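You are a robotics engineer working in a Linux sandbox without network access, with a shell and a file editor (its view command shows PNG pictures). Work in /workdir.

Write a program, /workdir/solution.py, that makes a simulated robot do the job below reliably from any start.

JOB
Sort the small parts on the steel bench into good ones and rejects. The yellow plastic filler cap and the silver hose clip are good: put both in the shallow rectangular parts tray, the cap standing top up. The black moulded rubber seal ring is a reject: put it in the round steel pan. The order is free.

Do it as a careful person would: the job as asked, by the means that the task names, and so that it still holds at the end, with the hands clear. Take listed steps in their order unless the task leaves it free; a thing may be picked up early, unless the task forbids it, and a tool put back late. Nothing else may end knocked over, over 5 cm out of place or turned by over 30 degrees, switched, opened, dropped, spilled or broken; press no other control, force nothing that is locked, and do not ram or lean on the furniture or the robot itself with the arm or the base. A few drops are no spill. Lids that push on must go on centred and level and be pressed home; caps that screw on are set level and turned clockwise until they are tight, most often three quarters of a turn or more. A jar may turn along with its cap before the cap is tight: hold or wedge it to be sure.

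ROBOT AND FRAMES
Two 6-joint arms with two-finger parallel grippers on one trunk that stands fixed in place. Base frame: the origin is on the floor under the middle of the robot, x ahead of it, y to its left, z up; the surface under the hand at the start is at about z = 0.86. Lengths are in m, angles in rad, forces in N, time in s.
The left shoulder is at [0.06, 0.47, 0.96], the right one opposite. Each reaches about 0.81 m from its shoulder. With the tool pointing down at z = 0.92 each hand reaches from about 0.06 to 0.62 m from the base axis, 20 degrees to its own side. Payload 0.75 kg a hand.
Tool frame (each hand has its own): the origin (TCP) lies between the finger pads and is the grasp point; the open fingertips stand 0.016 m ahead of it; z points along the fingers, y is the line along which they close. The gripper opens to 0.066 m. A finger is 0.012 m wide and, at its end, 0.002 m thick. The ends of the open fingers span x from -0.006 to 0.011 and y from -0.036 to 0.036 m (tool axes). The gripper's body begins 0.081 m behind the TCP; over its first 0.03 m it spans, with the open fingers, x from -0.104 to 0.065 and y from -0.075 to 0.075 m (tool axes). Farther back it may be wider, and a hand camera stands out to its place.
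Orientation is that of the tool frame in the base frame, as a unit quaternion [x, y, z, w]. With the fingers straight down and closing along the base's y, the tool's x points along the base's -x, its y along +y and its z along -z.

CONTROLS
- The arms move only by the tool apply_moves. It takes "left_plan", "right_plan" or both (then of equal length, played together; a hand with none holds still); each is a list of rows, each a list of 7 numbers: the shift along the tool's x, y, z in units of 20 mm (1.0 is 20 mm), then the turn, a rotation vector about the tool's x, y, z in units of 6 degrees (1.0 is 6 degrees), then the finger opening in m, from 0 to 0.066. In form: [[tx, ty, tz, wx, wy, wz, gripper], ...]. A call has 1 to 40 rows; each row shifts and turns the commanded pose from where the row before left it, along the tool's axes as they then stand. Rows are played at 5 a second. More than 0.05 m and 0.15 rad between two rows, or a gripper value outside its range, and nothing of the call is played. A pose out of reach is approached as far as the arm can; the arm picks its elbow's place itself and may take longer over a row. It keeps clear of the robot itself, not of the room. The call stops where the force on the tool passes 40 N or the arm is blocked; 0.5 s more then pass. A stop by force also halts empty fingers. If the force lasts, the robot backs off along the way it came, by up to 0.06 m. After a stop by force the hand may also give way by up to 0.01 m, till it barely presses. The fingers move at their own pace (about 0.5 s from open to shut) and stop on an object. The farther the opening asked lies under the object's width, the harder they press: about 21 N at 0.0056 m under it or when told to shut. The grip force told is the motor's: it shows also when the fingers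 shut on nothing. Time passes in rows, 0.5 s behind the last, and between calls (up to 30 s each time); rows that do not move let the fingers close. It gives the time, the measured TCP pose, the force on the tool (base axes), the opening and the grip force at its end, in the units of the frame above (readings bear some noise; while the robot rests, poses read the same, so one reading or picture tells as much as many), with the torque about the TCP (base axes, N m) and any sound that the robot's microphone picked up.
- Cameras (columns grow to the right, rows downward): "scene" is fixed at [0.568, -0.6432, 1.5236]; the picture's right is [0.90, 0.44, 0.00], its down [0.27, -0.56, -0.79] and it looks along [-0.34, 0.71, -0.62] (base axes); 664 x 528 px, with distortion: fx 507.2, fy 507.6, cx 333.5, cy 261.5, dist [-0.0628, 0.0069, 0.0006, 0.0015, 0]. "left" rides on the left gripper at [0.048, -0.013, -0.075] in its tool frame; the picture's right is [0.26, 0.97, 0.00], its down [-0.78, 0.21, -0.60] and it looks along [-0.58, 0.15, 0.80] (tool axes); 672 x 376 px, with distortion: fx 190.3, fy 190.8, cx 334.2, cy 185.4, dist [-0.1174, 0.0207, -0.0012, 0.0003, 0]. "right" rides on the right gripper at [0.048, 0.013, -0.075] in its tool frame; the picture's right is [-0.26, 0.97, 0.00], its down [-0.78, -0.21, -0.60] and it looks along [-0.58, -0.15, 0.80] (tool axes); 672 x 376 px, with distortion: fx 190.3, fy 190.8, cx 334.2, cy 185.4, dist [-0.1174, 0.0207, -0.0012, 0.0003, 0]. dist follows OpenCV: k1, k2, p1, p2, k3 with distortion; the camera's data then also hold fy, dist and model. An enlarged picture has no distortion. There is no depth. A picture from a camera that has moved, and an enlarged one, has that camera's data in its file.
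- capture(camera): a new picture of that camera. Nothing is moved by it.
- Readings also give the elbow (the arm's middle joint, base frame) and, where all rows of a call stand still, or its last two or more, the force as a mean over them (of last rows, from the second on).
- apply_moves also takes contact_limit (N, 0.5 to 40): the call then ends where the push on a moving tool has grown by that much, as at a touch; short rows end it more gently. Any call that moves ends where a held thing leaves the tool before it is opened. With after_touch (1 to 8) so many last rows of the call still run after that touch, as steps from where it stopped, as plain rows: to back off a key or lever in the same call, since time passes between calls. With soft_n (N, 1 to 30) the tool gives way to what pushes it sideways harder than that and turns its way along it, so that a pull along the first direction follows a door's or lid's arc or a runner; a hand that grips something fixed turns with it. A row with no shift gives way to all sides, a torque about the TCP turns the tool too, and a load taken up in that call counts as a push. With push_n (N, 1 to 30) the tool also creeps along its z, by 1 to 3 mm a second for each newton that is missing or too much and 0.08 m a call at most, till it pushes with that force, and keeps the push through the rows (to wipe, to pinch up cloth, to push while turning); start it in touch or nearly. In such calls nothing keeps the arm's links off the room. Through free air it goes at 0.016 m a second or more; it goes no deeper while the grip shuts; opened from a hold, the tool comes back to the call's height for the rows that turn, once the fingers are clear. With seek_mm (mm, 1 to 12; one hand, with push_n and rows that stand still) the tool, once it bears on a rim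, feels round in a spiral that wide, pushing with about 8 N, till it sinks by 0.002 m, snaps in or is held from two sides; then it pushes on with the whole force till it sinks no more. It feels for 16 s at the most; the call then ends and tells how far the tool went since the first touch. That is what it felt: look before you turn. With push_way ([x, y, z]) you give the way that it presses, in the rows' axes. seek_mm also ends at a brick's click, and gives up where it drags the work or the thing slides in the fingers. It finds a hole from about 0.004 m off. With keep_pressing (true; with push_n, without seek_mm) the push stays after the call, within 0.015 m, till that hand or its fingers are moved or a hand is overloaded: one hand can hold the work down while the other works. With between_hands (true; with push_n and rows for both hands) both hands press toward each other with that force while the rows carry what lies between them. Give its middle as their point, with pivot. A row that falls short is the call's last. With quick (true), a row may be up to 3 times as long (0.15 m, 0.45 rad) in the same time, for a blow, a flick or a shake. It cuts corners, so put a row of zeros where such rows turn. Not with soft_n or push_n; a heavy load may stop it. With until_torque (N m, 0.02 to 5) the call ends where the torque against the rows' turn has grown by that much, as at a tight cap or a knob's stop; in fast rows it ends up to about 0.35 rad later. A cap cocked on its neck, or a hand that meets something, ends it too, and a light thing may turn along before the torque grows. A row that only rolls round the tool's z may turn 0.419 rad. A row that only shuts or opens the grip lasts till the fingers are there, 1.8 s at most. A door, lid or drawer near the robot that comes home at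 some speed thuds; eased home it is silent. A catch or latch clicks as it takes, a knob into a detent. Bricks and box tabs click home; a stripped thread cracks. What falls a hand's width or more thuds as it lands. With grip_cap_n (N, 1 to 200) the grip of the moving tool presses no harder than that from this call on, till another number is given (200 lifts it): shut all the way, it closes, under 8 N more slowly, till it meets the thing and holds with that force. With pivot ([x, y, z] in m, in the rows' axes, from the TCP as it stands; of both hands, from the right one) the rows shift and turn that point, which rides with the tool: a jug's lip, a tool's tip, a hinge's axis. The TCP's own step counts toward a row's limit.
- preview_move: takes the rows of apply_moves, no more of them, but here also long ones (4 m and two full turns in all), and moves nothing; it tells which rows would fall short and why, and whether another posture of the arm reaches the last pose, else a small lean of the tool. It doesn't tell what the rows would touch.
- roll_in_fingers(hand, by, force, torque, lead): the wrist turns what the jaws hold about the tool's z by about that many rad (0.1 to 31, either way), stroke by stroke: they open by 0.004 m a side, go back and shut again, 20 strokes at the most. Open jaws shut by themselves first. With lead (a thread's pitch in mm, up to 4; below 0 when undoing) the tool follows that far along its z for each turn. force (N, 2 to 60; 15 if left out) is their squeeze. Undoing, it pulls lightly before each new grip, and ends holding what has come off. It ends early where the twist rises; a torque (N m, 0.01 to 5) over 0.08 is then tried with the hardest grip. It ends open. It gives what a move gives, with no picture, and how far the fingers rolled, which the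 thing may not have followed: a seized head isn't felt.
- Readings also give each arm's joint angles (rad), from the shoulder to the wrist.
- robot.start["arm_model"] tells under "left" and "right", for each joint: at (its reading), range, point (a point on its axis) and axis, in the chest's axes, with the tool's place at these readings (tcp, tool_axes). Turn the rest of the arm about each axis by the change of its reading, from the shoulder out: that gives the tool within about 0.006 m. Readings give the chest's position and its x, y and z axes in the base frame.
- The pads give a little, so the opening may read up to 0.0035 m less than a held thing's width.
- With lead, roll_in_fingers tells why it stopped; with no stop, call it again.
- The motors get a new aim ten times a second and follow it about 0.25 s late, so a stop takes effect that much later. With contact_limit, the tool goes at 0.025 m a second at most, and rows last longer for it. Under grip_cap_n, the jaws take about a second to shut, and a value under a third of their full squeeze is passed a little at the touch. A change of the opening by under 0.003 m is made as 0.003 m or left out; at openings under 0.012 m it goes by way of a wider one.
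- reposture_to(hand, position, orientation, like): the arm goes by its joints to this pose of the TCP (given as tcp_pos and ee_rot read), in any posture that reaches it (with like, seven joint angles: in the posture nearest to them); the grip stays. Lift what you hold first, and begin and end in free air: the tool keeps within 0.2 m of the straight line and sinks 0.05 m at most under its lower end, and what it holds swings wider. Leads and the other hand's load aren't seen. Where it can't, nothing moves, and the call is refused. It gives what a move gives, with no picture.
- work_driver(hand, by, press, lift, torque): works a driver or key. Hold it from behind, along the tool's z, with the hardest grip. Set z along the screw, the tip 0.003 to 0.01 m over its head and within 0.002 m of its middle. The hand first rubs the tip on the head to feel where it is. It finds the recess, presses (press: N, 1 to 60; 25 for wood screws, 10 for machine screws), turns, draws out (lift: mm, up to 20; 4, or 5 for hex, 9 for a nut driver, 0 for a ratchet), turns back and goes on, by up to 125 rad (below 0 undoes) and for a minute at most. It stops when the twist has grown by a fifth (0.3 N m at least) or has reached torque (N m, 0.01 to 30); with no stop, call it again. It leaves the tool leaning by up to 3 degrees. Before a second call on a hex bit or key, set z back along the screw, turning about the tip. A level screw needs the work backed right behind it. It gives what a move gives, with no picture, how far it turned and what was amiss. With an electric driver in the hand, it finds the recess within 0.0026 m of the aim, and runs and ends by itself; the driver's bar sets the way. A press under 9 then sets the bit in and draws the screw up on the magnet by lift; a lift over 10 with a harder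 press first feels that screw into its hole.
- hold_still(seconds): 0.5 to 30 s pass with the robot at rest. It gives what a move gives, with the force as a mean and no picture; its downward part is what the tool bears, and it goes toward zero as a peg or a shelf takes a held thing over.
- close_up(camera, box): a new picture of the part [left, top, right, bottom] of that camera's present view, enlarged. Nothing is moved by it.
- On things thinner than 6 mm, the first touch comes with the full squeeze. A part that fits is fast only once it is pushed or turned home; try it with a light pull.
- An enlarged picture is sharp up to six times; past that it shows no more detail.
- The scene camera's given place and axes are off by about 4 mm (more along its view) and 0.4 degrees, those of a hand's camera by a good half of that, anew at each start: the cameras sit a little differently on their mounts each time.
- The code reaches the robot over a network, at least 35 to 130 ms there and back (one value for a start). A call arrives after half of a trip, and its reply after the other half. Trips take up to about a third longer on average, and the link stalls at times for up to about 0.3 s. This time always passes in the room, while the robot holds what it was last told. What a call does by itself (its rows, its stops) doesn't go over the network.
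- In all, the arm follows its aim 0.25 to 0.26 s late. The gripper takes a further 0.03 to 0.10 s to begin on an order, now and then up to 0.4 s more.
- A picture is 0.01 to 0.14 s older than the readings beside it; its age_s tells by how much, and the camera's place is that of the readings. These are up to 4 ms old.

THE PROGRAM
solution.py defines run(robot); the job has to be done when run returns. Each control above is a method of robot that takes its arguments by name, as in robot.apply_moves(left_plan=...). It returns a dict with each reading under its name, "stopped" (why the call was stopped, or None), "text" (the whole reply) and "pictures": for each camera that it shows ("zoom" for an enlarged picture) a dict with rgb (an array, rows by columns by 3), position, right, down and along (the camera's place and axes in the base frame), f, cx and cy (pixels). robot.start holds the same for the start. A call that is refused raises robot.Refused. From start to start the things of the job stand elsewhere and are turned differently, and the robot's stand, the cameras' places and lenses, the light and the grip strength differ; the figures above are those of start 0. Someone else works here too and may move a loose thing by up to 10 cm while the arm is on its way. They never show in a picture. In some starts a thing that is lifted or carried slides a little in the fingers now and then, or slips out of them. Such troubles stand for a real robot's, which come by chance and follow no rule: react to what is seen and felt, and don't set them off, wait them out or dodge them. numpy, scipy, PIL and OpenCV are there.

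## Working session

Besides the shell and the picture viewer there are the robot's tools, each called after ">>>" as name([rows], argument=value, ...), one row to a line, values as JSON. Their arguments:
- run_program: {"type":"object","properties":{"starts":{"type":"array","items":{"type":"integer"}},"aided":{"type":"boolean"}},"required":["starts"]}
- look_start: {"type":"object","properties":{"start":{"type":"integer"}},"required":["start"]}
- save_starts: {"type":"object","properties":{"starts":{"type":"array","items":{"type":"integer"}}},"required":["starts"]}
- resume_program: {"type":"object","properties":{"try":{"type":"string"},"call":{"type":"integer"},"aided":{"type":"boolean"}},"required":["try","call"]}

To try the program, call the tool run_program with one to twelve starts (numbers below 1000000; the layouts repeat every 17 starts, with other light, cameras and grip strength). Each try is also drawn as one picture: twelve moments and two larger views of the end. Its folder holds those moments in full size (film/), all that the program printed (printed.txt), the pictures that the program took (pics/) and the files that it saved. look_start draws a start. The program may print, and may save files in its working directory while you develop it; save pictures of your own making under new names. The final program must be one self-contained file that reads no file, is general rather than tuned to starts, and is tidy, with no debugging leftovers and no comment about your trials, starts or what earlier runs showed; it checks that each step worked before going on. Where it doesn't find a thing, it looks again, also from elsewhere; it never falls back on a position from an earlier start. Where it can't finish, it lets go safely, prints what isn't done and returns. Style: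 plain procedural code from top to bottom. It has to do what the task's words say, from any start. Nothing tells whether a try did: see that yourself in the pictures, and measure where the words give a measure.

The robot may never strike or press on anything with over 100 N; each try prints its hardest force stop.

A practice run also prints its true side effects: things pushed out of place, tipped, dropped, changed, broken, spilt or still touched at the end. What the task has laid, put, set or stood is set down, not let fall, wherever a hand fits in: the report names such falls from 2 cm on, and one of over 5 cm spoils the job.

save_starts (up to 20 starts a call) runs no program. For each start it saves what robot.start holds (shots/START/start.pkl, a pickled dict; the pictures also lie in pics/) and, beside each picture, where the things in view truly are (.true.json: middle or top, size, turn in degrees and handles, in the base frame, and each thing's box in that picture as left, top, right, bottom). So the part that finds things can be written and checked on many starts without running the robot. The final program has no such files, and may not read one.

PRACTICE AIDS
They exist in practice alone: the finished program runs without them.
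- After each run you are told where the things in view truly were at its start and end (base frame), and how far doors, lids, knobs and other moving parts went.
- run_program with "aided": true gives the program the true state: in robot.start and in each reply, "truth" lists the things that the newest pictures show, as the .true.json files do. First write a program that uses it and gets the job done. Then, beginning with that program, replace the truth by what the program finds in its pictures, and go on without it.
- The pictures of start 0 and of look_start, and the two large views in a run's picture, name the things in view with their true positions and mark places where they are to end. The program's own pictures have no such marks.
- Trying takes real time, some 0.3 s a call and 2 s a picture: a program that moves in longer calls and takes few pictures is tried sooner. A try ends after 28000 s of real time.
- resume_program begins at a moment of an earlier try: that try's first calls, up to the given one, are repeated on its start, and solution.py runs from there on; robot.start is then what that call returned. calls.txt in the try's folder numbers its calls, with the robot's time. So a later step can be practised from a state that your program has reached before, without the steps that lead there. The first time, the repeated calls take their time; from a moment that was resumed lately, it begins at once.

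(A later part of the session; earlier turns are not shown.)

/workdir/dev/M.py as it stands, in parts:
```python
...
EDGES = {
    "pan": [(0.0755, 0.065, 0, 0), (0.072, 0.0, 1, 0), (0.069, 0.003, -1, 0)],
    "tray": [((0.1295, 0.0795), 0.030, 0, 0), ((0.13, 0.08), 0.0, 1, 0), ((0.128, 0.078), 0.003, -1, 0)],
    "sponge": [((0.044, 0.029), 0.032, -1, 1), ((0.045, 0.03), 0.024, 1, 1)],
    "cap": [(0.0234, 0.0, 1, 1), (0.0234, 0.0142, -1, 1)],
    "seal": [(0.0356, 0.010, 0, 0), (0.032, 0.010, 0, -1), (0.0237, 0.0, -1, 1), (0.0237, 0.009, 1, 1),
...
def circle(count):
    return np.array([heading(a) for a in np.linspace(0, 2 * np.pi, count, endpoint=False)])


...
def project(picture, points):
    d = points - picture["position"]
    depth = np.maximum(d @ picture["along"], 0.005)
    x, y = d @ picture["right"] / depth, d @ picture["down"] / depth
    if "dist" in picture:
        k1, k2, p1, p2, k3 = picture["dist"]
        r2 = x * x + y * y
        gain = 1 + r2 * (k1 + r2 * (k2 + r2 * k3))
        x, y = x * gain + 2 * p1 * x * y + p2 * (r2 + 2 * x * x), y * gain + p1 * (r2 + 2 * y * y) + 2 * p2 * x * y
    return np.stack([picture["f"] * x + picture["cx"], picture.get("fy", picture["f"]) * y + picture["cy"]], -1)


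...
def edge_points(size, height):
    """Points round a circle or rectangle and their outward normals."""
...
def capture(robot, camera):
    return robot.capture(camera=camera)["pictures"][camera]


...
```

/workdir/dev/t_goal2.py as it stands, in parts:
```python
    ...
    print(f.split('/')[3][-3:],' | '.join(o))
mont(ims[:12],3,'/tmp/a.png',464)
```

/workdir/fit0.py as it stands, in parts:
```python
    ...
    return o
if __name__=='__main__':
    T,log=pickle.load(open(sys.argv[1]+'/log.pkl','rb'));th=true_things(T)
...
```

>>> run_program(starts=[200,201,208,211], aided=true)

```text
start 200: the program ran to its end; ended at 329 s after 347 calls; force stops 0; side effects: seal s3 was dropped, not set down; 72 mm oil seal was let fall 5 cm into its place; picture: runs/007_start200/film.png
truly, at the start (base frame, m): oil filler cap middle [0.33, 0.07, 0.873], turned -90.0 degrees; parts tray top [0.52, 0.07, 0.863], turned -90.0 degrees; 36 mm hose clip middle [0.391, 0.092, 0.866], turned -176.0 degrees; 72 mm oil seal middle [0.29, 0.178, 0.865], turned 139.0 degrees; drip pan middle [0.354, 0.353, 0.893], turned 95.0 degrees; combination spanner middle [0.53, 0.409, 0.864], turned -96.0 degrees; parts tray middle [0.52, 0.07, 0.875], turned -90.0 degrees
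truly, at the end (base frame, m): oil filler cap middle [0.528, 0.06, 0.876], turned -40.0 degrees; parts tray top [0.52, 0.073, 0.863], turned -90.0 degrees; 36 mm hose clip middle [0.502, 0.122, 0.869], turned 169.0 degrees; 72 mm oil seal middle [0.339, 0.314, 0.892], turned 156.0 degrees; drip pan middle [0.354, 0.353, 0.893], turned 95.0 degrees; combination spanner middle [0.53, 0.409, 0.864], turned -96.0 degrees; 62 mm ball bearing middle [0.59, 0.55, 0.869], turned -90.0 degrees
truly, parts that move: fitting bench bushes drawer slides from 0 (shut) to 288 (open) mm: 0 at the start, 0 to 0 on the way, 0 at the end; fitting bench springs drawer slides from 0 (shut) to 288 (open) mm: 0 at the start, 0 to 0 on the way, 0 at the end; valve spring retainer slides from 0 (shut) to 18 (open) mm: -0 at the start, -0 to -0 on the way, -0 at the end; spring tester ram slides from 0 (shut) to 36 (open) mm: -0 at the start, -0 to -0 on the way, -0 at the end
Not done: the seal is not in the pan.

start 201: the program ran to its end; ended at 468 s after 442 calls; force stops 1, the hardest at 40 N; side effects: none; picture: runs/007_start201/film.png
truly, at the start (base frame, m): oil filler cap middle [0.33, 0.07, 0.873], turned -90.0 degrees; parts tray top [0.52, 0.07, 0.863], turned -90.0 degrees; 36 mm hose clip middle [0.388, -0.087, 0.866], turned -111.0 degrees; 72 mm oil seal middle [0.355, 0.193, 0.865], turned 81.0 degrees; drip pan middle [0.359, 0.459, 0.893], turned 155.0 degrees; combination spanner middle [0.53, 0.409, 0.864], turned -96.0 degrees; wrench socket middle [0.65, 0.33, 0.879], turned -90.0 degrees; 62 mm ball bearing middle [0.59, 0.55, 0.869], turned -90.0 degrees; valve spring retainer middle [0.69, 0.44, 0.899], slid to -0.0 (shut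 0.0, open 0.018); valve spring middle [0.69, 0.44, 0.874], turned -90.0 degrees; valve spring retainer middle [0.69, 0.51, 0.899], slid to -0.0 (shut 0.0, open 0.018); parts tray middle [0.52, 0.07, 0.875], turned -90.0 degrees; valve spring middle [0.69, 0.51, 0.874], turned -90.0 degrees; fitting bench bushes drawer middle [0.342, 0.16, 0.721], slid to 0.0 (shut 0.0, open 0.288)
truly, at the end (base frame, m): oil filler cap middle [0.512, 0.125, 0.876], turned -31.0 degrees; parts tray top [0.518, 0.07, 0.863], turned -90.0 degrees; 36 mm hose clip middle [0.528, 0.053, 0.869], turned -177.0 degrees; 72 mm oil seal middle [0.353, 0.441, 0.869], turned 129.0 degrees; drip pan middle [0.352, 0.46, 0.893], turned 156.0 degrees; combination spanner middle [0.53, 0.409, 0.864], turned -96.0 degrees; 62 mm ball bearing middle [0.59, 0.55, 0.869], turned -90.0 degrees
truly, parts that move: valve spring retainer slides from 0 (shut) to 18 (open) mm: -0 at the start, -0 to -0 on the way, -0 at the end; fitting bench bushes drawer slides from 0 (shut) to 288 (open) mm: 0 at the start, 0 to 0 on the way, 0 at the end; fitting bench springs drawer slides from 0 (shut) to 288 (open) mm: 0 at the start, 0 to 0 on the way, 0 at the end; spring tester ram slides from 0 (shut) to 36 (open) mm: -0 at the start, -0 to -0 on the way, -0 at the end; spring tester lever turns from 0 (shut) to 100 (open) degrees: -0 at the start, -0 to -0 on the way, -0 at the end; spring tester gauge needle turns from -5 (shut) to 280 (open) degrees: -0.1 at the start, -0.1 to -0.1 on the way, -0.1 at the end
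Not done: the clip is not in the tray.

start 208: the program ran to its end; ended at 488 s after 404 calls; force stops 0; side effects: none; picture: runs/007_start208/film.png
truly, at the start (base frame, m): oil filler cap middle [0.43, -0.03, 0.873], turned -90.0 degrees; parts tray top [0.62, -0.03, 0.863], turned -90.0 degrees; 36 mm hose clip middle [0.448, -0.162, 0.866], turned -158.0 degrees; 72 mm oil seal middle [0.401, 0.071, 0.865], turned -150.0 degrees; drip pan middle [0.45, 0.279, 0.893], turned 89.0 degrees; parts tray middle [0.62, -0.03, 0.875], turned -90.0 degrees; fitting bench bushes drawer middle [0.442, 0.06, 0.721], slid to 0.0 (shut 0.0, open 0.288); sponge middle [0.62, -0.2, 0.876]
truly, at the end (base frame, m): oil filler cap middle [0.597, -0.107, 0.876], turned -149.0 degrees; parts tray top [0.618, -0.033, 0.863], turned -90.0 degrees; 36 mm hose clip middle [0.506, -0.095, 0.866], turned -167.0 degrees; 72 mm oil seal middle [0.452, 0.254, 0.869], turned -125.0 degrees; drip pan middle [0.447, 0.275, 0.893], turned 88.0 degrees
truly, parts that move: fitting bench bushes drawer slides from 0 (shut) to 288 (open) mm: 0 at the start, 0 to 0 on the way, 0 at the end; fitting bench springs drawer slides from 0 (shut) to 288 (open) mm: 0 at the start, 0 to 0 on the way, 0 at the end; valve spring retainer slides from 0 (shut) to 18 (open) mm: -0 at the start, -0 to -0 on the way, -0 at the end; fitting bench sockets drawer slides from 0 (shut) to 288 (open) mm: 0 at the start, 0 to 0 on the way, 0 at the end; spring tester ram slides from 0 (shut) to 36 (open) mm: -0 at the start, -0 to -0 on the way, -0 at the end
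Not done: the clip is not in the tray.

start 211: the program ran to its end; ended at 250 s after 217 calls; force stops 0; side effects: 72 mm oil seal was let fall 2 cm into its place; picture: runs/007_start211/film.png
truly, at the start (base frame, m): oil filler cap middle [0.43, -0.03, 0.873], turned -90.0 degrees; parts tray top [0.62, -0.03, 0.863], turned -90.0 degrees; 36 mm hose clip middle [0.469, -0.19, 0.866], turned 28.0 degrees; 72 mm oil seal middle [0.428, 0.082, 0.865], turned -126.0 degrees; drip pan middle [0.464, 0.28, 0.893], turned -90.0 degrees; fitting bench bushes drawer middle [0.442, 0.06, 0.721], slid to 0.0 (shut 0.0, open 0.288); parts tray middle [0.62, -0.03, 0.875], turned -90.0 degrees; sponge middle [0.62, -0.2, 0.876]
truly, at the end (base frame, m): oil filler cap middle [0.65, -0.042, 0.876], turned -88.0 degrees; parts tray top [0.62, -0.03, 0.863], turned -90.0 degrees; 36 mm hose clip middle [0.614, -0.102, 0.869], turned -5.0 degrees; 72 mm oil seal middle [0.47, 0.251, 0.869], turned -76.0 degrees; drip pan middle [0.495, 0.27, 0.893], turned -91.0 degrees
truly, parts that move: fitting bench bushes drawer slides from 0 (shut) to 288 (open) mm: 0 at the start, 0 to 0 on the way, 0 at the end; fitting bench springs drawer slides from 0 (shut) to 288 (open) mm: 0 at the start, 0 to 0 on the way, 0 at the end; valve spring retainer slides from 0 (shut) to 18 (open) mm: -0 at the start, -0 to -0 on the way, -0 at the end; fitting bench sockets drawer slides from 0 (shut) to 288 (open) mm: 0 at the start, 0 to 0 on the way, 0 at the end
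Done: the cap and the clip are in the tray, the seal is in the pan.
```

```bash
cd /workdir/runs; grep '^@' 007_start200/trace.txt | cut -c1-200 | awk '!/CAND scene (pan|tray|sponge|cap)/' | head -90
```

```text
@3.3 CAND scene seal p=0.89 at [282, 174, 860] d=[-1, 0, 0] tilt 0 true-err [-8, -4, 0]
@3.3 CAND scene clip p=0.52 at [583, 543, 860] d=[-9, 0, 0] tilt 0 true-err [187, 451, 0]
@3.3 CAND scene clip p=0.46 at [679, 504, 860] d=[0, -1, 0] tilt 0 true-err [283, 411, 0]
@3.3 CAND scene clip p=0.73 at [723, 440, 860] d=[0, -1, 0] tilt 0 true-err [327, 348, 0]
@3.3 CAND scene clip p=0.77 at [722, 512, 860] d=[-3, 0, 0] tilt 0 true-err [326, 420, 0]
@3.3 CAND scene clip p=0.87 at [386, 89, 860] d=[0, 0, 0] tilt 0 true-err [-10, -4, 0]
@3.3 SURVEY pan[345, 348]e[-9, -5] tray[506, 65]e[-14, -5] cap[322, 67]e[-8, -3] seal[282, 174]e[-8, -4] clip[386, 89]e[-10, -4]y-1
@3.3 JOB clip->tray left lean 10 yaw 0 shift 0.0 cost 0.3 total 0.5
@25.8 LOOK left clip p=0.86 at [398, 95, 860] d=[12, 6, 0] tilt 3 true-err [2, 2, 0]
@27.5 LOOK left clip p=0.88 at [397, 93, 860] d=[-1, -1, -1] tilt 4 true-err [1, 1, 0]
@33.3 TOUCH above=1.2
@34.7 GRIP gap=32.5
@48.8 SET above=0.2 gap=32.5
@54.2 LOOK left clip p=0.88 at [505, 125, 862] d=[-2, 5, 0] tilt 3 true-err [-2, 4, -1]
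@58.1 CAND scene seal p=0.89 at [282, 174, 860] d=[-1, 0, 0] tilt 0 true-err [-8, -4, 0]
@58.1 CAND scene clip p=0.52 at [583, 543, 860] d=[-9, -1, 0] tilt 0 true-err [76, 422, -3]
@58.1 CAND scene clip p=0.78 at [497, 117, 860] d=[-3, -1, 0] tilt 0 true-err [-10, -4, -3]
@58.1 SURVEY pan[345, 348]e[-9, -5] tray[506, 69]e[-14, -4] cap[284, 100]e[-7, -4] seal[282, 174]e[-8, -4] clip[497, 117]e[-10, -4]y-1
@58.1 JOB seal->pan left lean 0 yaw -51 shift -0.03 cost 0.0 total 0.9
@78.6 LOOK left seal p=0.85 at [290, 185, 862] d=[-3, 6, 2] tilt 2 true-err [0, 7, 2]
@81.2 LOOK left seal p=0.68 at [289, 182, 861] d=[-1, -3, -1] tilt 2 true-err [-1, 4, 1]
@87.8 TOUCH above=-1.0
@89.2 GRIP gap=8.4
@95.6 FAILED held=False
@99.2 CAND scene seal p=0.16 at [593, 543, 860] d=[6, -2, 0] tilt 0 true-err [254, 229, -3]
@99.2 CAND scene seal p=0.22 at [344, 356, 860] d=[-6, -9, 0] tilt 0 true-err [5, 42, -3]
@99.2 CAND scene clip p=0.53 at [583, 543, 860] d=[-8, -3, 0] tilt 0 true-err [76, 422, -3]
@99.2 CAND scene clip p=0.79 at [497, 117, 860] d=[-2, -1, 0] tilt 0 true-err [-10, -4, -3]
@117.2 CAND left seal p=0.35 at [341, 317, 849] d=[2, 3, -11] tilt 2 true-err [2, 3, -14]
@117.2 CAND left seal p=0.15 at [315, 384, 868] d=[0, 3, 8] tilt 0 true-err [-24, 70, 5]
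@117.2 CAND left seal p=0.47 at [332, 316, 869] d=[15, -10, 9] tilt 1 true-err [-7, 2, 6]
@120.5 CAND left seal p=0.17 at [473, 179, 871] d=[10, -3, 11] tilt 0 true-err [134, -135, 8]
@120.5 CAND left seal p=0.10 at [526, -55, 848] d=[7, -11, -12] tilt 1 true-err [187, -369, -15]
@120.5 CAND left seal p=0.13 at [473, 38, 860] d=[1, 4, 0] tilt 0 true-err [134, -276, -3]
@124.1 CAND left seal p=0.32 at [336, 316, 879] d=[0, 2, 19] tilt 1 true-err [-3, 2, 16]
@124.1 CAND left seal p=0.19 at [323, 385, 875] d=[1, 2, 15] tilt 1 true-err [-16, 71, 12]
@124.1 CAND left seal p=0.35 at [344, 314, 850] d=[-12, 14, -10] tilt 1 true-err [5, 0, -13]
@127.0 CAND left seal p=0.18 at [390, 373, 864] d=[-1, -1, 4] tilt 0 true-err [51, 59, 1]
@127.0 CAND left seal p=0.16 at [634, 507, 846] d=[11, 7, -14] tilt 1 true-err [295, 193, -17]
@127.0 CAND left seal p=0.14 at [391, 357, 851] d=[1, 8, -9] tilt 0 true-err [52, 43, -12]
@130.5 CAND left seal p=0.18 at [225, 17, 871] d=[-4, 3, 11] tilt 0 true-err [-114, -297, 8]
@130.5 CAND left seal p=0.11 at [233, 83, 851] d=[10, 15, -9] tilt 0 true-err [-106, -231, -12]
@132.8 CAND left seal p=0.18 at [473, 178, 871] d=[0, 2, 11] tilt 0 true-err [134, -136, 8]
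@132.8 CAND left seal p=0.12 at [547, 177, 864] d=[-11, 3, 4] tilt 0 true-err [208, -137, 1]
@132.8 CAND left seal p=0.15 at [638, 141, 868] d=[8, -5, 8] tilt 1 true-err [299, -173, 5]
@140.3 CAND right seal p=0.14 at [255, -172, 868] d=[2, 3, 8] tilt 0 true-err [-84, -486, 5]
@140.3 CAND right seal p=0.16 at [247, -35, 861] d=[12, 4, 1] tilt 1 true-err [-92, -349, -2]
@140.3 CAND right seal p=0.22 at [238, -26, 873] d=[2, -13, 13] tilt 1 true-err [-101, -340, 10]
@143.1 CAND right seal p=0.20 at [507, -102, 867] d=[5, 13, 7] tilt 1 true-err [168, -416, 4]
@143.1 CAND right seal p=0.20 at [506, -104, 871] d=[-9, -15, 11] tilt 1 true-err [167, -418, 8]
@143.1 CAND right seal p=0.15 at [526, -34, 870] d=[3, -5, 10] tilt 0 true-err [187, -348, 7]
@146.4 CAND right seal p=0.18 at [226, -217, 873] d=[2, -6, 13] tilt 1 true-err [-113, -531, 10]
@146.4 CAND right seal p=0.21 at [236, -262, 855] d=[3, -3, -5] tilt 1 true-err [-103, -576, -8]
@146.4 CAND right seal p=0.15 at [243, -385, 862] d=[3, 3, 2] tilt 0 true-err [-96, -699, -1]
@149.4 CAND right seal p=0.27 at [407, -309, 862] d=[-10, -9, 2] tilt 1 true-err [68, -623, -1]
@149.4 CAND right seal p=0.19 at [494, -500, 859] d=[0, -2, -1] tilt 1 true-err [155, -814, -4]
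@149.4 CAND right seal p=0.17 at [570, -523, 853] d=[10, -14, -7] tilt 1 true-err [231, -837, -10]
@152.8 SURVEY pan[345, 348]e[-9, -5] tray[506, 69]e[-14, -4] cap[284, 100]e[-7, -4] clip[497, 117]e[-10, -4]y-1
@152.8 JOB cap->tray left lean 20 yaw -57 shift 0.0 cost 0.5 total 1.1
@156.7 LOOK left cap p=0.95 at [291, 108, 861] d=[0, 0, 0] tilt 1 true-err [0, 4, 1]
@158.2 LOOK left cap p=0.95 at [291, 106, 861] d=[0, -1, -1] tilt 1 true-err [0, 2, 1]
@164.9 TOUCH above=-1.1
@166.3 GRIP gap=45.9
@173.6 FAILED held=False
@181.1 CAND scene seal p=0.13 at [592, 541, 860] d=[5, -3, 0] tilt 0 true-err [253, 227, -3]
@181.1 CAND scene seal p=0.21 at [344, 358, 860] d=[-5, -8, 0] tilt 0 true-err [5, 44, -3]
@181.1 CAND scene seal p=0.20 at [506, -102, 860] d=[4, 11, 0] tilt 0 true-err [167, -416, -3]
@181.1 CAND scene clip p=0.54 at [583, 543, 860] d=[-8, -4, 0] tilt 0 true-err [76, 422, -3]
@181.1 CAND scene clip p=0.79 at [497, 117, 860] d=[-3, -1, 0] tilt 0 true-err [-10, -4, -3]
@199.9 CAND left seal p=0.38 at [341, 317, 846] d=[-2, 8, -14] tilt 1 true-err [2, 3, -17]
@199.9 CAND left seal p=0.37 at [336, 316, 858] d=[16, -5, -2] tilt 1 true-err [-3, 2, -5]
@199.9 CAND left seal p=0.14 at [316, 385, 867] d=[1, 4, 7] tilt 0 true-err [-23, 71, 4]
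@203.3 CAND left seal p=0.17 at [472, 178, 872] d=[9, -4, 12] tilt 1 true-err [133, -136, 9]
@203.3 CAND left seal p=0.10 at [527, -55, 849] d=[7, -11, -11] tilt 0 true-err [188, -369, -14]
@206.5 CAND left seal p=0.32 at [343, 314, 845] d=[4, 1, -15] tilt 0 true-err [4, 0, -18]
@206.5 CAND left seal p=0.18 at [324, 385, 860] d=[3, 3, 0] tilt 0 true-err [-15, 71, -3]
@206.5 CAND left seal p=0.17 at [330, 388, 877] d=[-14, -16, 17] tilt 1 true-err [-9, 74, 14]
@209.3 CAND left seal p=0.17 at [389, 373, 868] d=[-2, 9, 8] tilt 0 true-err [50, 59, 5]
@209.3 CAND left seal p=0.13 at [383, 389, 872] d=[4, -7, 12] tilt 0 true-err [44, 75, 9]
@209.3 CAND left seal p=0.13 at [553, 416, 865] d=[-1, -1, 5] tilt 0 true-err [214, 102, 2]
@213.0 CAND left seal p=0.17 at [225, 12, 869] d=[-8, -11, 9] tilt 1 true-err [-114, -302, 6]
@213.0 CAND left seal p=0.16 at [222, 6, 859] d=[2, 5, -1] tilt 1 true-err [-117, -308, -4]
@215.4 CAND left seal p=0.15 at [473, 177, 872] d=[0, 2, 12] tilt 0 true-err [134, -137, 9]
@215.4 CAND left seal p=0.14 at [543, 176, 868] d=[-15, 2, 8] tilt 1 true-err [204, -138, 5]
@222.7 CAND right seal p=0.16 at [253, -174, 856] d=[-1, 0, -4] tilt 0 true-err [-86, -488, -7]
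@222.7 CAND right seal p=0.15 at [244, -25, 852] d=[9, 13, -8] tilt 0 true-err [-95, -339, -11]
@222.7 CAND right seal p=0.23 at [238, -27, 874] d=[4, -14, 14] tilt 1 true-err [-101, -341, 11]
@225.5 CAND right seal p=0.21 at [505, -106, 875] d=[3, 10, 15] tilt 1 true-err [166, -420, 12]
@225.5 CAND right seal p=0.16 at [524, -35, 871] d=[1, -5, 11] tilt 0 true-err [185, -349, 8]
@225.5 CAND right seal p=0.21 at [499, -106, 872] d=[-14, -15, 12] tilt 1 true-err [160, -420, 9]
```

```bash
cd /workdir/runs; grep '^@' 007_start211/trace.txt | cut -c1-200 | awk '!/CAND scene (pan|tray|sponge|cap)/' | head -70
```

```text
@6.2 CAND scene seal p=0.93 at [438, 85, 860] d=[1, 0, 0] tilt 0 true-err [10, 3, 0]
@6.2 CAND scene clip p=0.43 at [697, 457, 860] d=[5, -8, 0] tilt 0 true-err [232, 650, 0]
@6.2 CAND scene clip p=0.88 at [475, -188, 860] d=[6, 0, 0] tilt 0 true-err [10, 4, 0]
@6.2 SURVEY pan[474, 282]e[10, 2] tray[629, -26]e[9, 4] sponge[626, -199]e[6, 1] cap[439, -26]e[9, 4] seal[438, 85]e[10, 3] clip[475, -188]e[10, 4]y-1
@6.2 JOB seal->pan left lean 5 yaw -36 shift -0.03 cost 0.0 total 0.9
@29.1 LOOK left seal p=0.79 at [424, 70, 870] d=[-14, -15, 10] tilt 3 true-err [-4, -12, 10]
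@31.9 LOOK left seal p=0.70 at [424, 73, 868] d=[0, 3, -2] tilt 3 true-err [-4, -9, 8]
@40.2 TOUCH above=-6.2
@41.6 GRIP gap=8.6
@48.0 LOOK left pan p=0.34 at [478, 240, 865] d=[19, -30, -4] tilt 3 true-err [-37, -43, 5]
@63.1 SET above=3.1 gap=0.0
@69.4 LOOK left seal p=0.82 at [469, 238, 873] d=[9, -11, 2] tilt 3 true-err [-1, -13, 9]
@72.9 CAND scene seal p=0.59 at [477, 256, 860] d=[2, -2, 0] tilt 0 true-err [7, 5, -4]
@72.9 CAND scene seal p=0.19 at [694, 454, 860] d=[2, -4, 0] tilt 0 true-err [224, 203, -4]
@72.9 CAND scene seal p=0.17 at [636, -193, 860] d=[-8, 1, 0] tilt 0 true-err [166, -444, -4]
@72.9 CAND scene clip p=0.42 at [697, 457, 860] d=[5, -8, 0] tilt 0 true-err [232, 650, 0]
@72.9 CAND scene clip p=0.88 at [475, -188, 860] d=[6, 0, 0] tilt 0 true-err [10, 4, 0]
@72.9 SURVEY pan[504, 271]e[9, 1] tray[629, -26]e[9, 4] sponge[629, -193]e[9, 7] cap[439, -26]e[9, 4] seal[477, 256]e[7, 5] clip[475, -188]e[10, 4]y-1
@72.9 JOB clip->tray right lean 30 yaw 24 shift 0.0 cost 1.1 total 25.4
@95.0 LOOK right clip p=0.85 at [463, -199, 854] d=[-11, -11, -6] tilt 1 true-err [-1, -6, -6]
@97.0 LOOK right clip p=0.86 at [464, -196, 854] d=[0, 2, 1] tilt 0 true-err [-1, -4, -6]
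@103.0 TOUCH above=4.1
@104.5 GRIP gap=32.6
@109.9 FAILED held=False
@117.5 CAND scene seal p=0.59 at [477, 256, 860] d=[2, -2, 0] tilt 0 true-err [7, 5, -4]
@117.5 CAND scene seal p=0.20 at [694, 454, 860] d=[2, -4, 0] tilt 0 true-err [224, 203, -4]
@117.5 CAND scene seal p=0.19 at [636, -193, 860] d=[-9, 1, 0] tilt 0 true-err [166, -444, -4]
@117.5 CAND scene clip p=0.44 at [697, 457, 860] d=[5, -8, 0] tilt 0 true-err [242, 658, 0]
@117.5 CAND scene clip p=0.87 at [465, -196, 860] d=[2, 1, 0] tilt 0 true-err [10, 4, 0]
@117.5 SURVEY pan[504, 271]e[9, 1] tray[629, -26]e[9, 4] sponge[626, -200]e[6, 0] cap[439, -26]e[9, 4] seal[477, 256]e[7, 5] clip[465, -196]e[10, 4]y-1
@117.5 JOB clip->tray right lean 30 yaw 24 shift 0.0 cost 1.1 total 4.2
@138.2 LOOK right clip p=0.85 at [454, -207, 853] d=[1, -3, -1] tilt 0 true-err [0, -7, -7]
@140.3 LOOK right clip p=0.87 at [454, -204, 854] d=[-1, 3, 1] tilt 0 true-err [-1, -4, -6]
@146.9 TOUCH above=3.9
@148.4 GRIP gap=32.4
@161.8 SET above=5.9 gap=32.2
@168.4 LOOK right clip p=0.93 at [609, -107, 860] d=[0, -3, 3] tilt 1 true-err [0, -6, -3]
@173.6 CAND scene seal p=0.60 at [477, 256, 860] d=[2, -2, 0] tilt 0 true-err [7, 5, -4]
@173.6 CAND scene seal p=0.19 at [693, 454, 860] d=[0, -4, 0] tilt 0 true-err [223, 203, -4]
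@173.6 CAND scene seal p=0.18 at [636, -193, 860] d=[-9, 1, 0] tilt 0 true-err [166, -444, -4]
@173.6 CAND scene clip p=0.41 at [697, 457, 860] d=[5, -8, 0] tilt 0 true-err [88, 559, -3]
@173.6 CAND scene clip p=0.85 at [617, -98, 860] d=[2, 1, 0] tilt 0 true-err [8, 4, -3]
@173.6 SURVEY pan[504, 271]e[9, 1] tray[630, -26]e[10, 4] sponge[629, -193]e[9, 7] cap[439, -26]e[9, 4] seal[477, 256]e[7, 5] clip[617, -98]e[8, 4]y-1
@173.6 JOB cap->tray right lean 45 yaw 50 shift 0.0 cost 2.5 total 5.1
@194.6 LOOK right cap p=0.86 at [431, -35, 851] d=[2, -1, -3] tilt 1 true-err [1, -5, -9]
@196.9 LOOK right cap p=0.90 at [429, -34, 854] d=[-2, 1, 3] tilt 1 true-err [-1, -4, -6]
@203.9 TOUCH above=2.9
@205.4 GRIP gap=46.2
@220.2 SET above=2.9 gap=46.2
@227.9 LOOK right cap p=0.51 at [647, -43, 853] d=[-2, 1, -4] tilt 1 true-err [-3, -1, -10]
@233.1 CAND scene seal p=0.59 at [477, 256, 860] d=[2, -2, 0] tilt 0 true-err [7, 5, -4]
@233.1 CAND scene seal p=0.21 at [694, 454, 860] d=[2, -4, 0] tilt 0 true-err [224, 203, -4]
@233.1 CAND scene clip p=0.43 at [697, 457, 860] d=[5, -8, 0] tilt 0 true-err [88, 559, -3]
@233.1 CAND scene clip p=0.85 at [617, -98, 860] d=[2, 1, 0] tilt 0 true-err [8, 4, -3]
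@233.1 SURVEY pan[504, 271]e[9, 1] tray[629, -26]e[9, 4] sponge[629, -193]e[9, 7] cap[656, -38]e[6, 4] seal[477, 256]e[7, 5] clip[617, -98]e[8, 4]y-1
```

```bash
cd /workdir/runs; awk '/^@87.8/,/^@99.2/' 007_start200/trace.txt | cut -c1-170; echo; awk '/^@164.9/,/^@181.1/' 007_start200/trace.txt | cut -c1-170; echo;  awk '/^@40.2/,/^@69.4/' 007_start211/trace.txt | cut -c1-170; echo; awk '/^@103.0/,/^@117.5/' 007_start211/trace.txt | cut -c1-170
```

```text
@87.8 TOUCH above=-1.0
    89.2 left n=3 [0.3198, 0.2019, 0.8759] gap 0.0084 F [5.5, 2.4, 14.1]  
@89.2 GRIP gap=8.4
    90.5 left n=4 [0.3116, 0.202, 0.8969] gap 0.0084 F [0.2, 0.0, -9.7]  
    91.5 left n=2 [0.3186, 0.2008, 0.9154] gap 0.0084 F [-0.4, -2.3, -8.7]  
    92.7 left n=3 [0.3207, 0.2028, 0.9701] gap 0.0084 F [0.1, -0.2, -7.8]  
    95.6 left n=9 [0.3691, 0.3602, 0.9744] gap 0.0 F [-0.4, 0.4, -0.5] STOP stopped in row 9 (left hand): the held thing left the tool; the commanded pose is now the meas
@95.6 FAILED held=False
    96.9 left n=3 [0.3692, 0.3602, 0.9744] gap 0.0139 F [-0.9, 0.1, 0.7]  
    99.2 left n=8 [0.263, 0.5309, 1.1136] gap 0.0657 F [2.6, 0.2, -7.1]  
@99.2 CAND scene pan p=0.74 at [345, 348, 860] d=[-1, 1, 0] tilt 0 true-err [-9, -5, 0]

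@164.9 TOUCH above=-1.1
    166.3 left n=3 [0.2924, 0.1066, 0.8775] gap 0.0459 F [-0.4, 4.0, 6.3]  
@166.3 GRIP gap=45.9
    167.7 left n=4 [0.2886, 0.1082, 0.9001] gap 0.0459 F [-0.6, -0.8, -9.6]  
    168.7 left n=2 [0.2912, 0.1057, 0.9183] gap 0.0459 F [1.9, -2.0, -9.2]  
    169.5 left n=1 [0.2919, 0.1075, 0.9359] gap 0.0459 F [0.4, -1.3, -8.7]  
    172.0 left n=12 [0.4286, 0.0809, 0.9515] gap 0.0 F [3.7, -4.4, 3.1] STOP stopped in row 8 (left hand): the held thing left the tool; the commanded pose is now the mea
    173.6 left n=5 [0.5219, 0.0638, 0.9416] gap 0.0 F [-19.5, 14.2, -4.8]  
@173.6 FAILED held=False
    174.9 left n=3 [0.5233, 0.0641, 0.9418] gap 0.0139 F [-9.6, 6.6, -0.1]  
    175.9 left n=2 [0.5219, 0.0646, 0.9542] gap 0.0139 F [-15.7, 12.3, -5.0]  
    176.6 left n=1 [0.5235, 0.0635, 0.9663] gap 0.0139 F [-6.1, 4.4, -0.2]  
    177.4 left n=1 [0.5237, 0.0638, 0.9735] gap 0.0139 F [-20.3, 16.4, -6.4]  
    181.1 left n=16 [0.261, 0.5303, 1.114] gap 0.066 F [2.2, 0.2, -6.7]  
@181.1 CAND scene pan p=0.53 at [343, 346, 860] d=[-1, 1, 0] tilt 0 true-err [-11, -7, 0]

@40.2 TOUCH above=-6.2
    41.6 left n=3 [0.4434, 0.0956, 0.8786] gap 0.0086 F [-1.3, 0.5, 5.7]  
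@41.6 GRIP gap=8.6
    43.1 left n=4 [0.4403, 0.0998, 0.8971] gap 0.0086 F [-6.8, 6.7, -7.3]  
    44.1 left n=2 [0.4425, 0.0968, 0.9103] gap 0.0086 F [0.1, 0.9, -8.7]  
    45.4 left n=3 [0.4431, 0.0966, 0.978] gap 0.0086 F [-0.4, 0.9, -9.1]  
    48.0 left n=10 [0.4775, 0.2717, 0.9852] gap 0.0084 F [19.5, -9.8, 3.6]  
@48.0 LOOK left pan p=0.34 at [478, 240, 865] d=[19, -30, -4] tilt 3 true-err [-37, -43, 5]
    49.2 left n=1 [0.4754, 0.275, 0.9797] gap 0.0084 F [19.2, -9.6, 2.7]  
    50.3 left n=2 [0.4765, 0.2763, 0.9694] gap 0.0084 F [13.7, -5.6, 4.1]  
    51.3 left n=2 [0.4756, 0.2764, 0.9624] gap 0.0084 F [5.8, -2.2, 5.8]  
    52.4 left n=2 [0.4761, 0.2748, 0.9515] gap 0.0084 F [3.0, -0.4, 6.1]  
    53.4 left n=2 [0.4775, 0.275, 0.9442] gap 0.0088 F [4.3, -1.3, 15.2]  
    54.4 left n=2 [0.4769, 0.2751, 0.931] gap 0.0108 F [3.7, 0.5, 15.2]  
    55.4 left n=2 [0.4734, 0.2766, 0.9072] gap 0.0094 F [3.9, -1.0, 6.6]  
    57.3 left n=2 [0.474, 0.2743, 0.895] gap 0.0 F [5.6, -1.5, 2.6] STOP stopped in row 2 (left hand): the held thing left the tool; the commanded pose is now the measure
    58.1 left n=1 [0.4749, 0.2738, 0.8949] gap 0.0 F [1.7, -1.8, 2.8]  
    59.0 left n=1 [0.4764, 0.2742, 0.895] gap 0.0 F [2.9, -1.5, 4.2]  
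    59.8 left n=1 [0.4774, 0.2739, 0.8934] gap 0.0 F [3.9, -3.7, 5.4]  
    60.6 left n=1 [0.4766, 0.2742, 0.8916] gap 0.0 F [-2.5, -0.1, 3.6]  
    61.5 left n=1 [0.4767, 0.2744, 0.8914] gap 0.0 F [-6.4, 1.8, 4.7]  
    62.3 left n=1 [0.4764, 0.2747, 0.8912] gap 0.0 F [-8.6, 3.3, 6.7]  
    63.1 left n=1 [0.4757, 0.2755, 0.8912] gap 0.0 F [-0.7, 0.2, 6.3]  
@63.1 SET above=3.1 gap=0.0
    64.5 left n=3 [0.4759, 0.2771, 0.8914] gap 0.0138 F [-7.3, 3.3, 4.7]  
    66.0 left n=4 [0.4702, 0.2799, 0.9084] gap 0.014 F [-0.7, 0.3, -8.9]  
    67.0 left n=2 [0.4748, 0.276, 0.9318] gap 0.014 F [2.4, -1.4, -7.1]  
    68.0 left n=2 [0.4764, 0.2758, 0.9594] gap 0.014 F [-1.2, 0.6, -9.7]  
    69.4 left n=1 [0.4732, 0.2778, 0.9792] gap 0.066 F [18.6, -8.0, 0.9]  
@69.4 LOOK left seal p=0.82 at [469, 238, 873] d=[9, -11, 2] tilt 3 true-err [-1, -13, 9]

@103.0 TOUCH above=4.1
    104.5 right n=3 [0.4644, -0.2006, 0.8769] gap 0.0326 F [0.9, -3.5, 6.4]  
@104.5 GRIP gap=32.6
    105.9 right n=4 [0.4562, -0.2026, 0.8924] gap 0.0332 F [-0.2, -1.3, -10.7]  
    107.0 right n=3 [0.4562, -0.2019, 0.8953] gap 0.0 F [-4.3, -3.2, -0.8] STOP stopped in row 1 (right hand): the held thing left the tool; the commanded pose is now the
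    108.0 right n=2 [0.4594, -0.2024, 0.9014] gap 0.0 F [-0.3, 0.8, -8.5]  
    109.0 right n=2 [0.4648, -0.2006, 0.9167] gap 0.0 F [-0.1, 0.5, -8.6]  
    109.9 right n=1 [0.4655, -0.2005, 0.9316] gap 0.0 F [-0.2, 0.7, -9.7]  
@109.9 FAILED held=False
    112.1 right n=3 [0.465, -0.2002, 0.932] gap 0.014 F [-1.0, -1.4, -2.4]  
    113.4 right n=3 [0.4659, -0.2023, 0.9606] gap 0.014 F [-0.2, 0.1, -10.2]  
    114.4 right n=2 [0.4653, -0.2002, 0.9752] gap 0.014 F [-0.3, 0.8, -9.3]  
    117.5 right n=12 [0.257, -0.5312, 1.1191] gap 0.066 F [1.9, 0.1, -8.6]  
@117.5 CAND scene pan p=0.74 at [504, 271, 860] d=[2, 0, 0] tilt 0 true-err [9, 1, 0]
```

View /workdir/runs/007_start200/film.png

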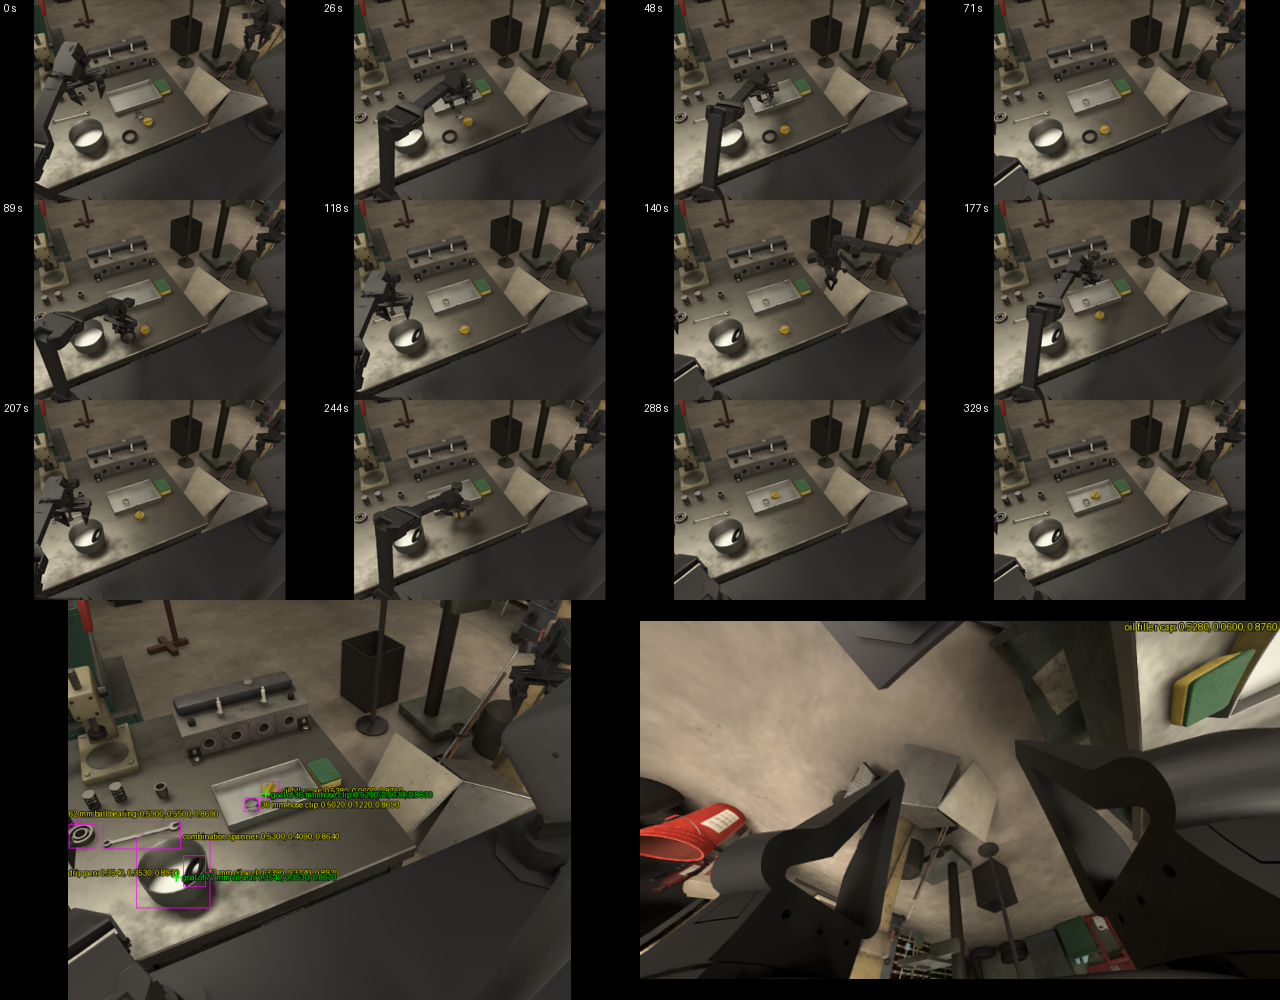

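```bash
cd /workdir/runs; for s in 201 208; do grep '^@' 007_start$s/trace.txt | cut -c1-200 | awk '!/CAND/ || (/clip/ && !/p=0\.[0-3]/)' | head -48; echo; done
```

```text
@3.3 CAND scene clip p=0.46 at [582, 547, 860] d=[6, -3, 0] tilt 0 true-err [192, 629, 0]
@3.3 CAND scene clip p=0.48 at [631, 332, 860] d=[3, -1, 0] tilt 0 true-err [241, 414, 0]
@3.3 CAND scene clip p=0.86 at [379, -87, 860] d=[1, 0, 0] tilt 0 true-err [-10, -5, 0]
@3.3 SURVEY pan[355, 455]e[-4, -4] tray[512, 69]e[-8, -1] cap[319, 66]e[-11, -4] seal[347, 189]e[-8, -4] clip[379, -87]e[-10, -5]y0
@3.3 JOB cap->tray left lean 10 yaw -57 shift 0.0 cost 0.1 total 0.4
@24.5 LOOK left cap p=0.96 at [331, 77, 861] d=[12, 10, 1] tilt 1 true-err [1, 7, 1]
@26.1 LOOK left cap p=0.96 at [330, 74, 859] d=[-1, -3, -1] tilt 0 true-err [0, 4, -1]
@33.1 TOUCH above=-1.9
@34.5 GRIP gap=45.1
@48.4 SET above=5.1 gap=45.1
@54.7 LOOK left cap p=0.91 at [515, 128, 862] d=[2, 2, 0] tilt 0 true-err [2, 3, -1]
@59.5 CAND scene clip p=0.48 at [582, 547, 860] d=[5, -3, 0] tilt 0 true-err [192, 629, 0]
@59.5 CAND scene clip p=0.49 at [630, 331, 860] d=[3, -2, 0] tilt 0 true-err [241, 413, 0]
@59.5 CAND scene clip p=0.86 at [379, -87, 860] d=[1, 0, 0] tilt 0 true-err [-10, -5, 0]
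@59.5 SURVEY pan[355, 455]e[-4, -4] tray[512, 69]e[-8, -1] cap[503, 121]e[-10, -4] seal[347, 189]e[-8, -4] clip[379, -87]e[-10, -5]y0
@59.5 JOB seal->pan left lean 0 yaw -43 shift -0.03 cost 0.0 total 0.9
@78.9 LOOK left seal p=0.69 at [358, 197, 859] d=[0, -1, 0] tilt 2 true-err [3, 4, -1]
@81.5 LOOK left seal p=0.66 at [357, 195, 859] d=[-1, -2, 0] tilt 2 true-err [2, 2, -1]
@87.5 TOUCH above=0.0
@88.9 GRIP gap=8.4
@95.6 LOOK left pan p=0.47 at [358, 460, 858] d=[-7, -1, -2] tilt 1 true-err [-1, 1, -2]
@113.5 SET above=6.5 gap=8.4
@119.5 LOOK left seal p=0.96 at [352, 443, 864] d=[-5, 3, 4] tilt 1 true-err [-1, 2, 0]
@122.5 CAND scene clip p=0.48 at [582, 547, 860] d=[5, -3, 0] tilt 0 true-err [192, 629, 0]
@122.5 CAND scene clip p=0.49 at [631, 332, 860] d=[3, -1, 0] tilt 0 true-err [241, 414, 0]
@122.5 CAND scene clip p=0.86 at [379, -87, 860] d=[1, 0, 0] tilt 0 true-err [-10, -5, 0]
@122.5 SURVEY pan[348, 456]e[-4, -4] tray[512, 66]e[-8, -4] cap[503, 121]e[-10, -4] seal[350, 438]e[-3, -3] clip[379, -87]e[-10, -5]y0
@122.5 JOB clip->tray left lean 30 yaw -30 shift 0.005 cost 2.4 total 2.9
@142.1 LOOK left clip p=0.89 at [393, -79, 858] d=[11, 4, 1] tilt 1 true-err [3, 3, -2]
@144.0 LOOK left clip p=0.86 at [391, -82, 857] d=[-2, -3, -2] tilt 1 true-err [1, 0, -3]
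@149.4 TOUCH above=0.1
@150.8 GRIP gap=41.6
@166.2 SET above=-0.3 gap=41.6
@172.8 LOOK left clip p=0.75 at [528, 56, 855] d=[-5, 5, -4] tilt 1 true-err [-5, 3, -8]
@177.4 CAND scene clip p=0.46 at [582, 547, 860] d=[6, -3, 0] tilt 0 true-err [49, 494, -3]
@177.4 CAND scene clip p=0.50 at [631, 332, 860] d=[3, -1, 0] tilt 0 true-err [98, 279, -3]
@177.4 CAND scene clip p=0.82 at [668, 449, 860] d=[1, 0, 0] tilt 0 true-err [135, 395, -3]
@177.4 SURVEY pan[348, 456]e[-4, -4] tray[510, 66]e[-8, -4] cap[502, 121]e[-10, -4] seal[350, 438]e[-3, -3] clip[668, 449]e[135, 395]y138
@177.4 JOB clip->tray left lean 25 yaw -22 shift 0.0 cost 1.1 total 1.6
@194.6 LOOK left clip p=0.58 at [698, 434, 846] d=[18, -19, -11] tilt 2 true-err [165, 381, -17]
@194.6 NOPICK 
@201.0 CAND scene clip p=0.48 at [582, 547, 860] d=[5, -3, 0] tilt 0 true-err [49, 494, -3]
@201.0 CAND scene clip p=0.49 at [631, 332, 860] d=[3, -1, 0] tilt 0 true-err [98, 279, -3]
@201.0 CAND scene clip p=0.82 at [668, 449, 860] d=[2, 0, 0] tilt 0 true-err [135, 395, -3]
@201.0 SURVEY pan[348, 456]e[-4, -4] tray[510, 66]e[-8, -4] cap[502, 121]e[-10, -4] seal[350, 438]e[-3, -3] clip[668, 449]e[135, 395]y132
@201.0 JOB clip->tray left lean 30 yaw -32 shift 0.0 cost 1.3 total 1.7
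@217.9 LOOK left clip p=0.59 at [697, 434, 852] d=[17, -19, -5] tilt 2 true-err [164, 381, -11]
@217.9 NOPICK 

@6.4 CAND scene clip p=0.45 at [688, 450, 860] d=[5, -3, 0] tilt 0 true-err [235, 610, 0]
@6.4 CAND scene clip p=0.85 at [449, -164, 860] d=[0, 1, 0] tilt 0 true-err [-4, -4, 0]
@6.4 SURVEY pan[451, 277]e[1, -2] tray[619, -34]e[-1, -4] cap[426, -33]e[-4, -3] seal[399, 69]e[-2, -2] clip[449, -164]e[-4, -4]y-1
@6.4 JOB seal->pan left lean 0 yaw -40 shift -0.03 cost 0.0 total 0.9
@28.0 LOOK left seal p=0.83 at [402, 70, 861] d=[3, 2, 1] tilt 0 true-err [1, -1, 1]
@29.9 LOOK left seal p=0.71 at [403, 71, 861] d=[1, 1, 0] tilt 1 true-err [2, 0, 1]
@35.7 TOUCH above=-1.5
@37.2 GRIP gap=10.6
@43.7 LOOK left pan p=0.49 at [451, 276, 857] d=[-5, -4, -4] tilt 2 true-err [1, -3, -3]
@55.4 SET above=4.4 gap=9.9
@61.6 LOOK left seal p=0.88 at [454, 252, 866] d=[3, -4, 6] tilt 1 true-err [2, -2, 2]
@65.9 CAND scene clip p=0.43 at [688, 449, 860] d=[5, -3, 0] tilt 0 true-err [235, 610, 0]
@65.9 CAND scene clip p=0.85 at [449, -164, 860] d=[0, 1, 0] tilt 0 true-err [-4, -4, 0]
@65.9 SURVEY pan[448, 273]e[1, -2] tray[619, -34]e[-1, -4] cap[426, -33]e[-4, -3] seal[454, 253]e[2, -1] clip[449, -164]e[-4, -4]y-1
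@65.9 JOB clip->tray right lean 30 yaw 18 shift 0.0 cost 1.1 total 3.8
@86.5 LOOK right clip p=0.81 at [455, -168, 855] d=[6, -4, -5] tilt 2 true-err [2, -8, -5]
@88.7 LOOK right clip p=0.08 at [464, -172, 864] d=[9, -4, 8] tilt 0 true-err [-46, -78, 4]
@88.7 NOPICK 
@98.1 CAND scene clip p=0.44 at [688, 449, 860] d=[5, -3, 0] tilt 0 true-err [177, 543, 0]
@98.1 CAND scene clip p=0.81 at [738, 231, 860] d=[1, 0, 0] tilt 0 true-err [227, 325, 0]
@98.1 SURVEY pan[448, 273]e[1, -2] tray[619, -34]e[-1, -4] sponge[614, -207]e[-6, -7] cap[426, -33]e[-4, -3] seal[454, 253]e[2, -1] clip[738, 231]e[227, 325]y104
@98.1 JOB cap->tray right lean 30 yaw 49 shift 0.0 cost 1.1 total 5.1
@117.8 LOOK right cap p=0.94 at [428, -38, 851] d=[-5, -1, -4] tilt 2 true-err [-2, -8, -9]
@119.8 LOOK right cap p=0.94 at [428, -36, 854] d=[1, 2, 3] tilt 2 true-err [-2, -6, -6]
@127.3 TOUCH above=1.8
@128.8 GRIP gap=46.9
@146.0 SET above=6.7 gap=46.4
@153.4 LOOK right cap p=0.92 at [599, -114, 862] d=[-1, -7, 5] tilt 2 true-err [2, -7, -1]
@158.5 CAND scene clip p=0.44 at [688, 449, 860] d=[5, -3, 0] tilt 0 true-err [177, 543, 0]
@158.5 CAND scene clip p=0.77 at [738, 231, 860] d=[1, 0, 0] tilt 0 true-err [227, 324, 0]
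@158.5 CAND scene clip p=0.72 at [508, -97, 860] d=[11, 5, 0] tilt 0 true-err [-3, -3, 0]
@158.5 SURVEY pan[448, 273]e[1, -2] tray[617, -37]e[-1, -4] sponge[614, -207]e[-6, -7] cap[592, -112]e[-5, -5] seal[454, 253]e[2, -1] clip[738, 231]e[227, 324]y101
@158.5 JOB clip->tray left lean 45 yaw -40 shift 0.0 cost 4.5 total 62.4
@179.7 LOOK left clip p=0.35 at [763, 227, 857] d=[25, -3, 1] tilt 2 true-err [252, 321, -3]
@179.7 NOPICK 
@187.1 CAND scene clip p=0.45 at [688, 449, 860] d=[5, -3, 0] tilt 0 true-err [177, 543, 0]
@187.1 CAND scene clip p=0.81 at [738, 231, 860] d=[1, 0, 0] tilt 0 true-err [227, 325, 0]
@187.1 SURVEY pan[448, 273]e[1, -2] tray[617, -37]e[-1, -4] sponge[614, -207]e[-6, -7] cap[592, -112]e[-5, -5] seal[454, 253]e[2, -1] clip[738, 231]e[227, 325]y101
@187.1 JOB clip->tray left lean 45 yaw -40 shift 0.0 cost 4.5 total 62.4
@208.2 LOOK left clip p=0.27 at [763, 226, 859] d=[26, -4, 2] tilt 1 true-err [253, 320, -1]
@208.2 NOPICK 
@214.6 CAND scene clip p=0.45 at [688, 450, 860] d=[5, -3, 0] tilt 0 true-err [177, 543, 0]
@214.6 CAND scene clip p=0.81 at [738, 231, 860] d=[1, 0, 0] tilt 0 true-err [227, 325, 0]
@214.6 SURVEY pan[448, 273]e[1, -2] tray[617, -37]e[-1, -4] sponge[614, -207]e[-6, -7] cap[592, -112]e[-5, -5] seal[454, 253]e[2, -1] clip[738, 231]e[227, 325]y104
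@214.6 JOB clip->tray left lean 45 yaw -40 shift 0.0 cost 4.4 total 62.3
@236.0 LOOK left clip p=0.27 at [771, 222, 854] d=[34, -8, -3] tilt 1 true-err [260, 316, -6]
@236.0 NOPICK 
@243.4 CAND scene clip p=0.43 at [688, 449, 860] d=[5, -3, 0] tilt 0 true-err [177, 543, 0]
```

```bash
cd /workdir/dev; cat > ov.py <<'E'
from M import *
import sys,pickle,glob
def draw(m,n):
    pic=m['picture'];p=m['thing'];up=m['up']
    im=np.clip(255*(pic['rgb'][...,::-1]/255.)**0.75,0,255).astype(np.uint8).copy()
    A=Rotation.align_vectors([up],[[0,0,1]])[0].as_matrix()@Rotation.from_euler('z',p[3]).as_matrix()
    for o,h,side,sg in EDGES[n]:
        P,N=(v@A.T for v in edge_points(o,h));P=P+p[:3];ok=side*np.sum(N*(pic['position']-P),1)>=0
        for q in project(pic,P[ok])[::3]:cv2.circle(im,tuple(np.round(np.clip(q,-99,9999)).astype(int)),1,(0,0,255),-1)
    return im
def mont(ims,c,out='/tmp/a.png',W=400,labels=None):
    ims=[cv2.resize(i,None,fx=W/i.shape[1],fy=W/i.shape[1],interpolation=cv2.INTER_AREA) for i in ims];h=max(i.shape[0] for i in ims)
    M=np.zeros((h*((len(ims)+c-1)//c),W*c,3),np.uint8)
    for k,i in enumerate(ims):
        if labels:cv2.putText(i,labels[k],(4,14),0,0.45,(0,255,255),1)
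        M[h*(k//c):h*(k//c)+i.shape[0],W*(k%c):W*(k%c)+i.shape[1]]=i[:,:W]
    cv2.imwrite(out,M)
def load(s):return pickle.load(open(sorted(glob.glob(f'/workdir/runs/*_start{s}/log.pkl') if '_' not in str(s) else [f'/workdir/runs/{s}/log.pkl'])[-1],'rb'))
if __name__=='__main__':
  # cols W start:t:name[:k]   or start:t:capture[:k]
  ims=[];lab=[]
  for a in sys.argv[3:]:
    s,t,n,*k=a.split(':');L=load(s);k=int(k[0]) if k else -1
    if n=='capture':e=[e for e in L if e['tag']=='capture' and abs(e['t']-float(t))<0.06][k];ims.append(e['pic']['rgb'][...,::-1].copy());lab.append(a)
    else:e=[e for e in L if e.get('name')==n and abs(e['t']-float(t))<0.06][k];ims.append(draw(e['match'],n));lab.append(a+' %.2f'%e['match']['proof'])
  mont(ims,int(sys.argv[1]),W=int(sys.argv[2]),labels=lab)
E
python ov.py 4 400 200:3.3:clip:2 200:3.3:clip:3 201:177.4:clip 208:98.1:clip 208:158.5:clip 200:58.1:clip 211:173.6:clip 200:3.3:clip 211:227.9:cap 200:117.2:seal 200:117.2:capture 211:48.0:pan
```

```text
(no output)
```

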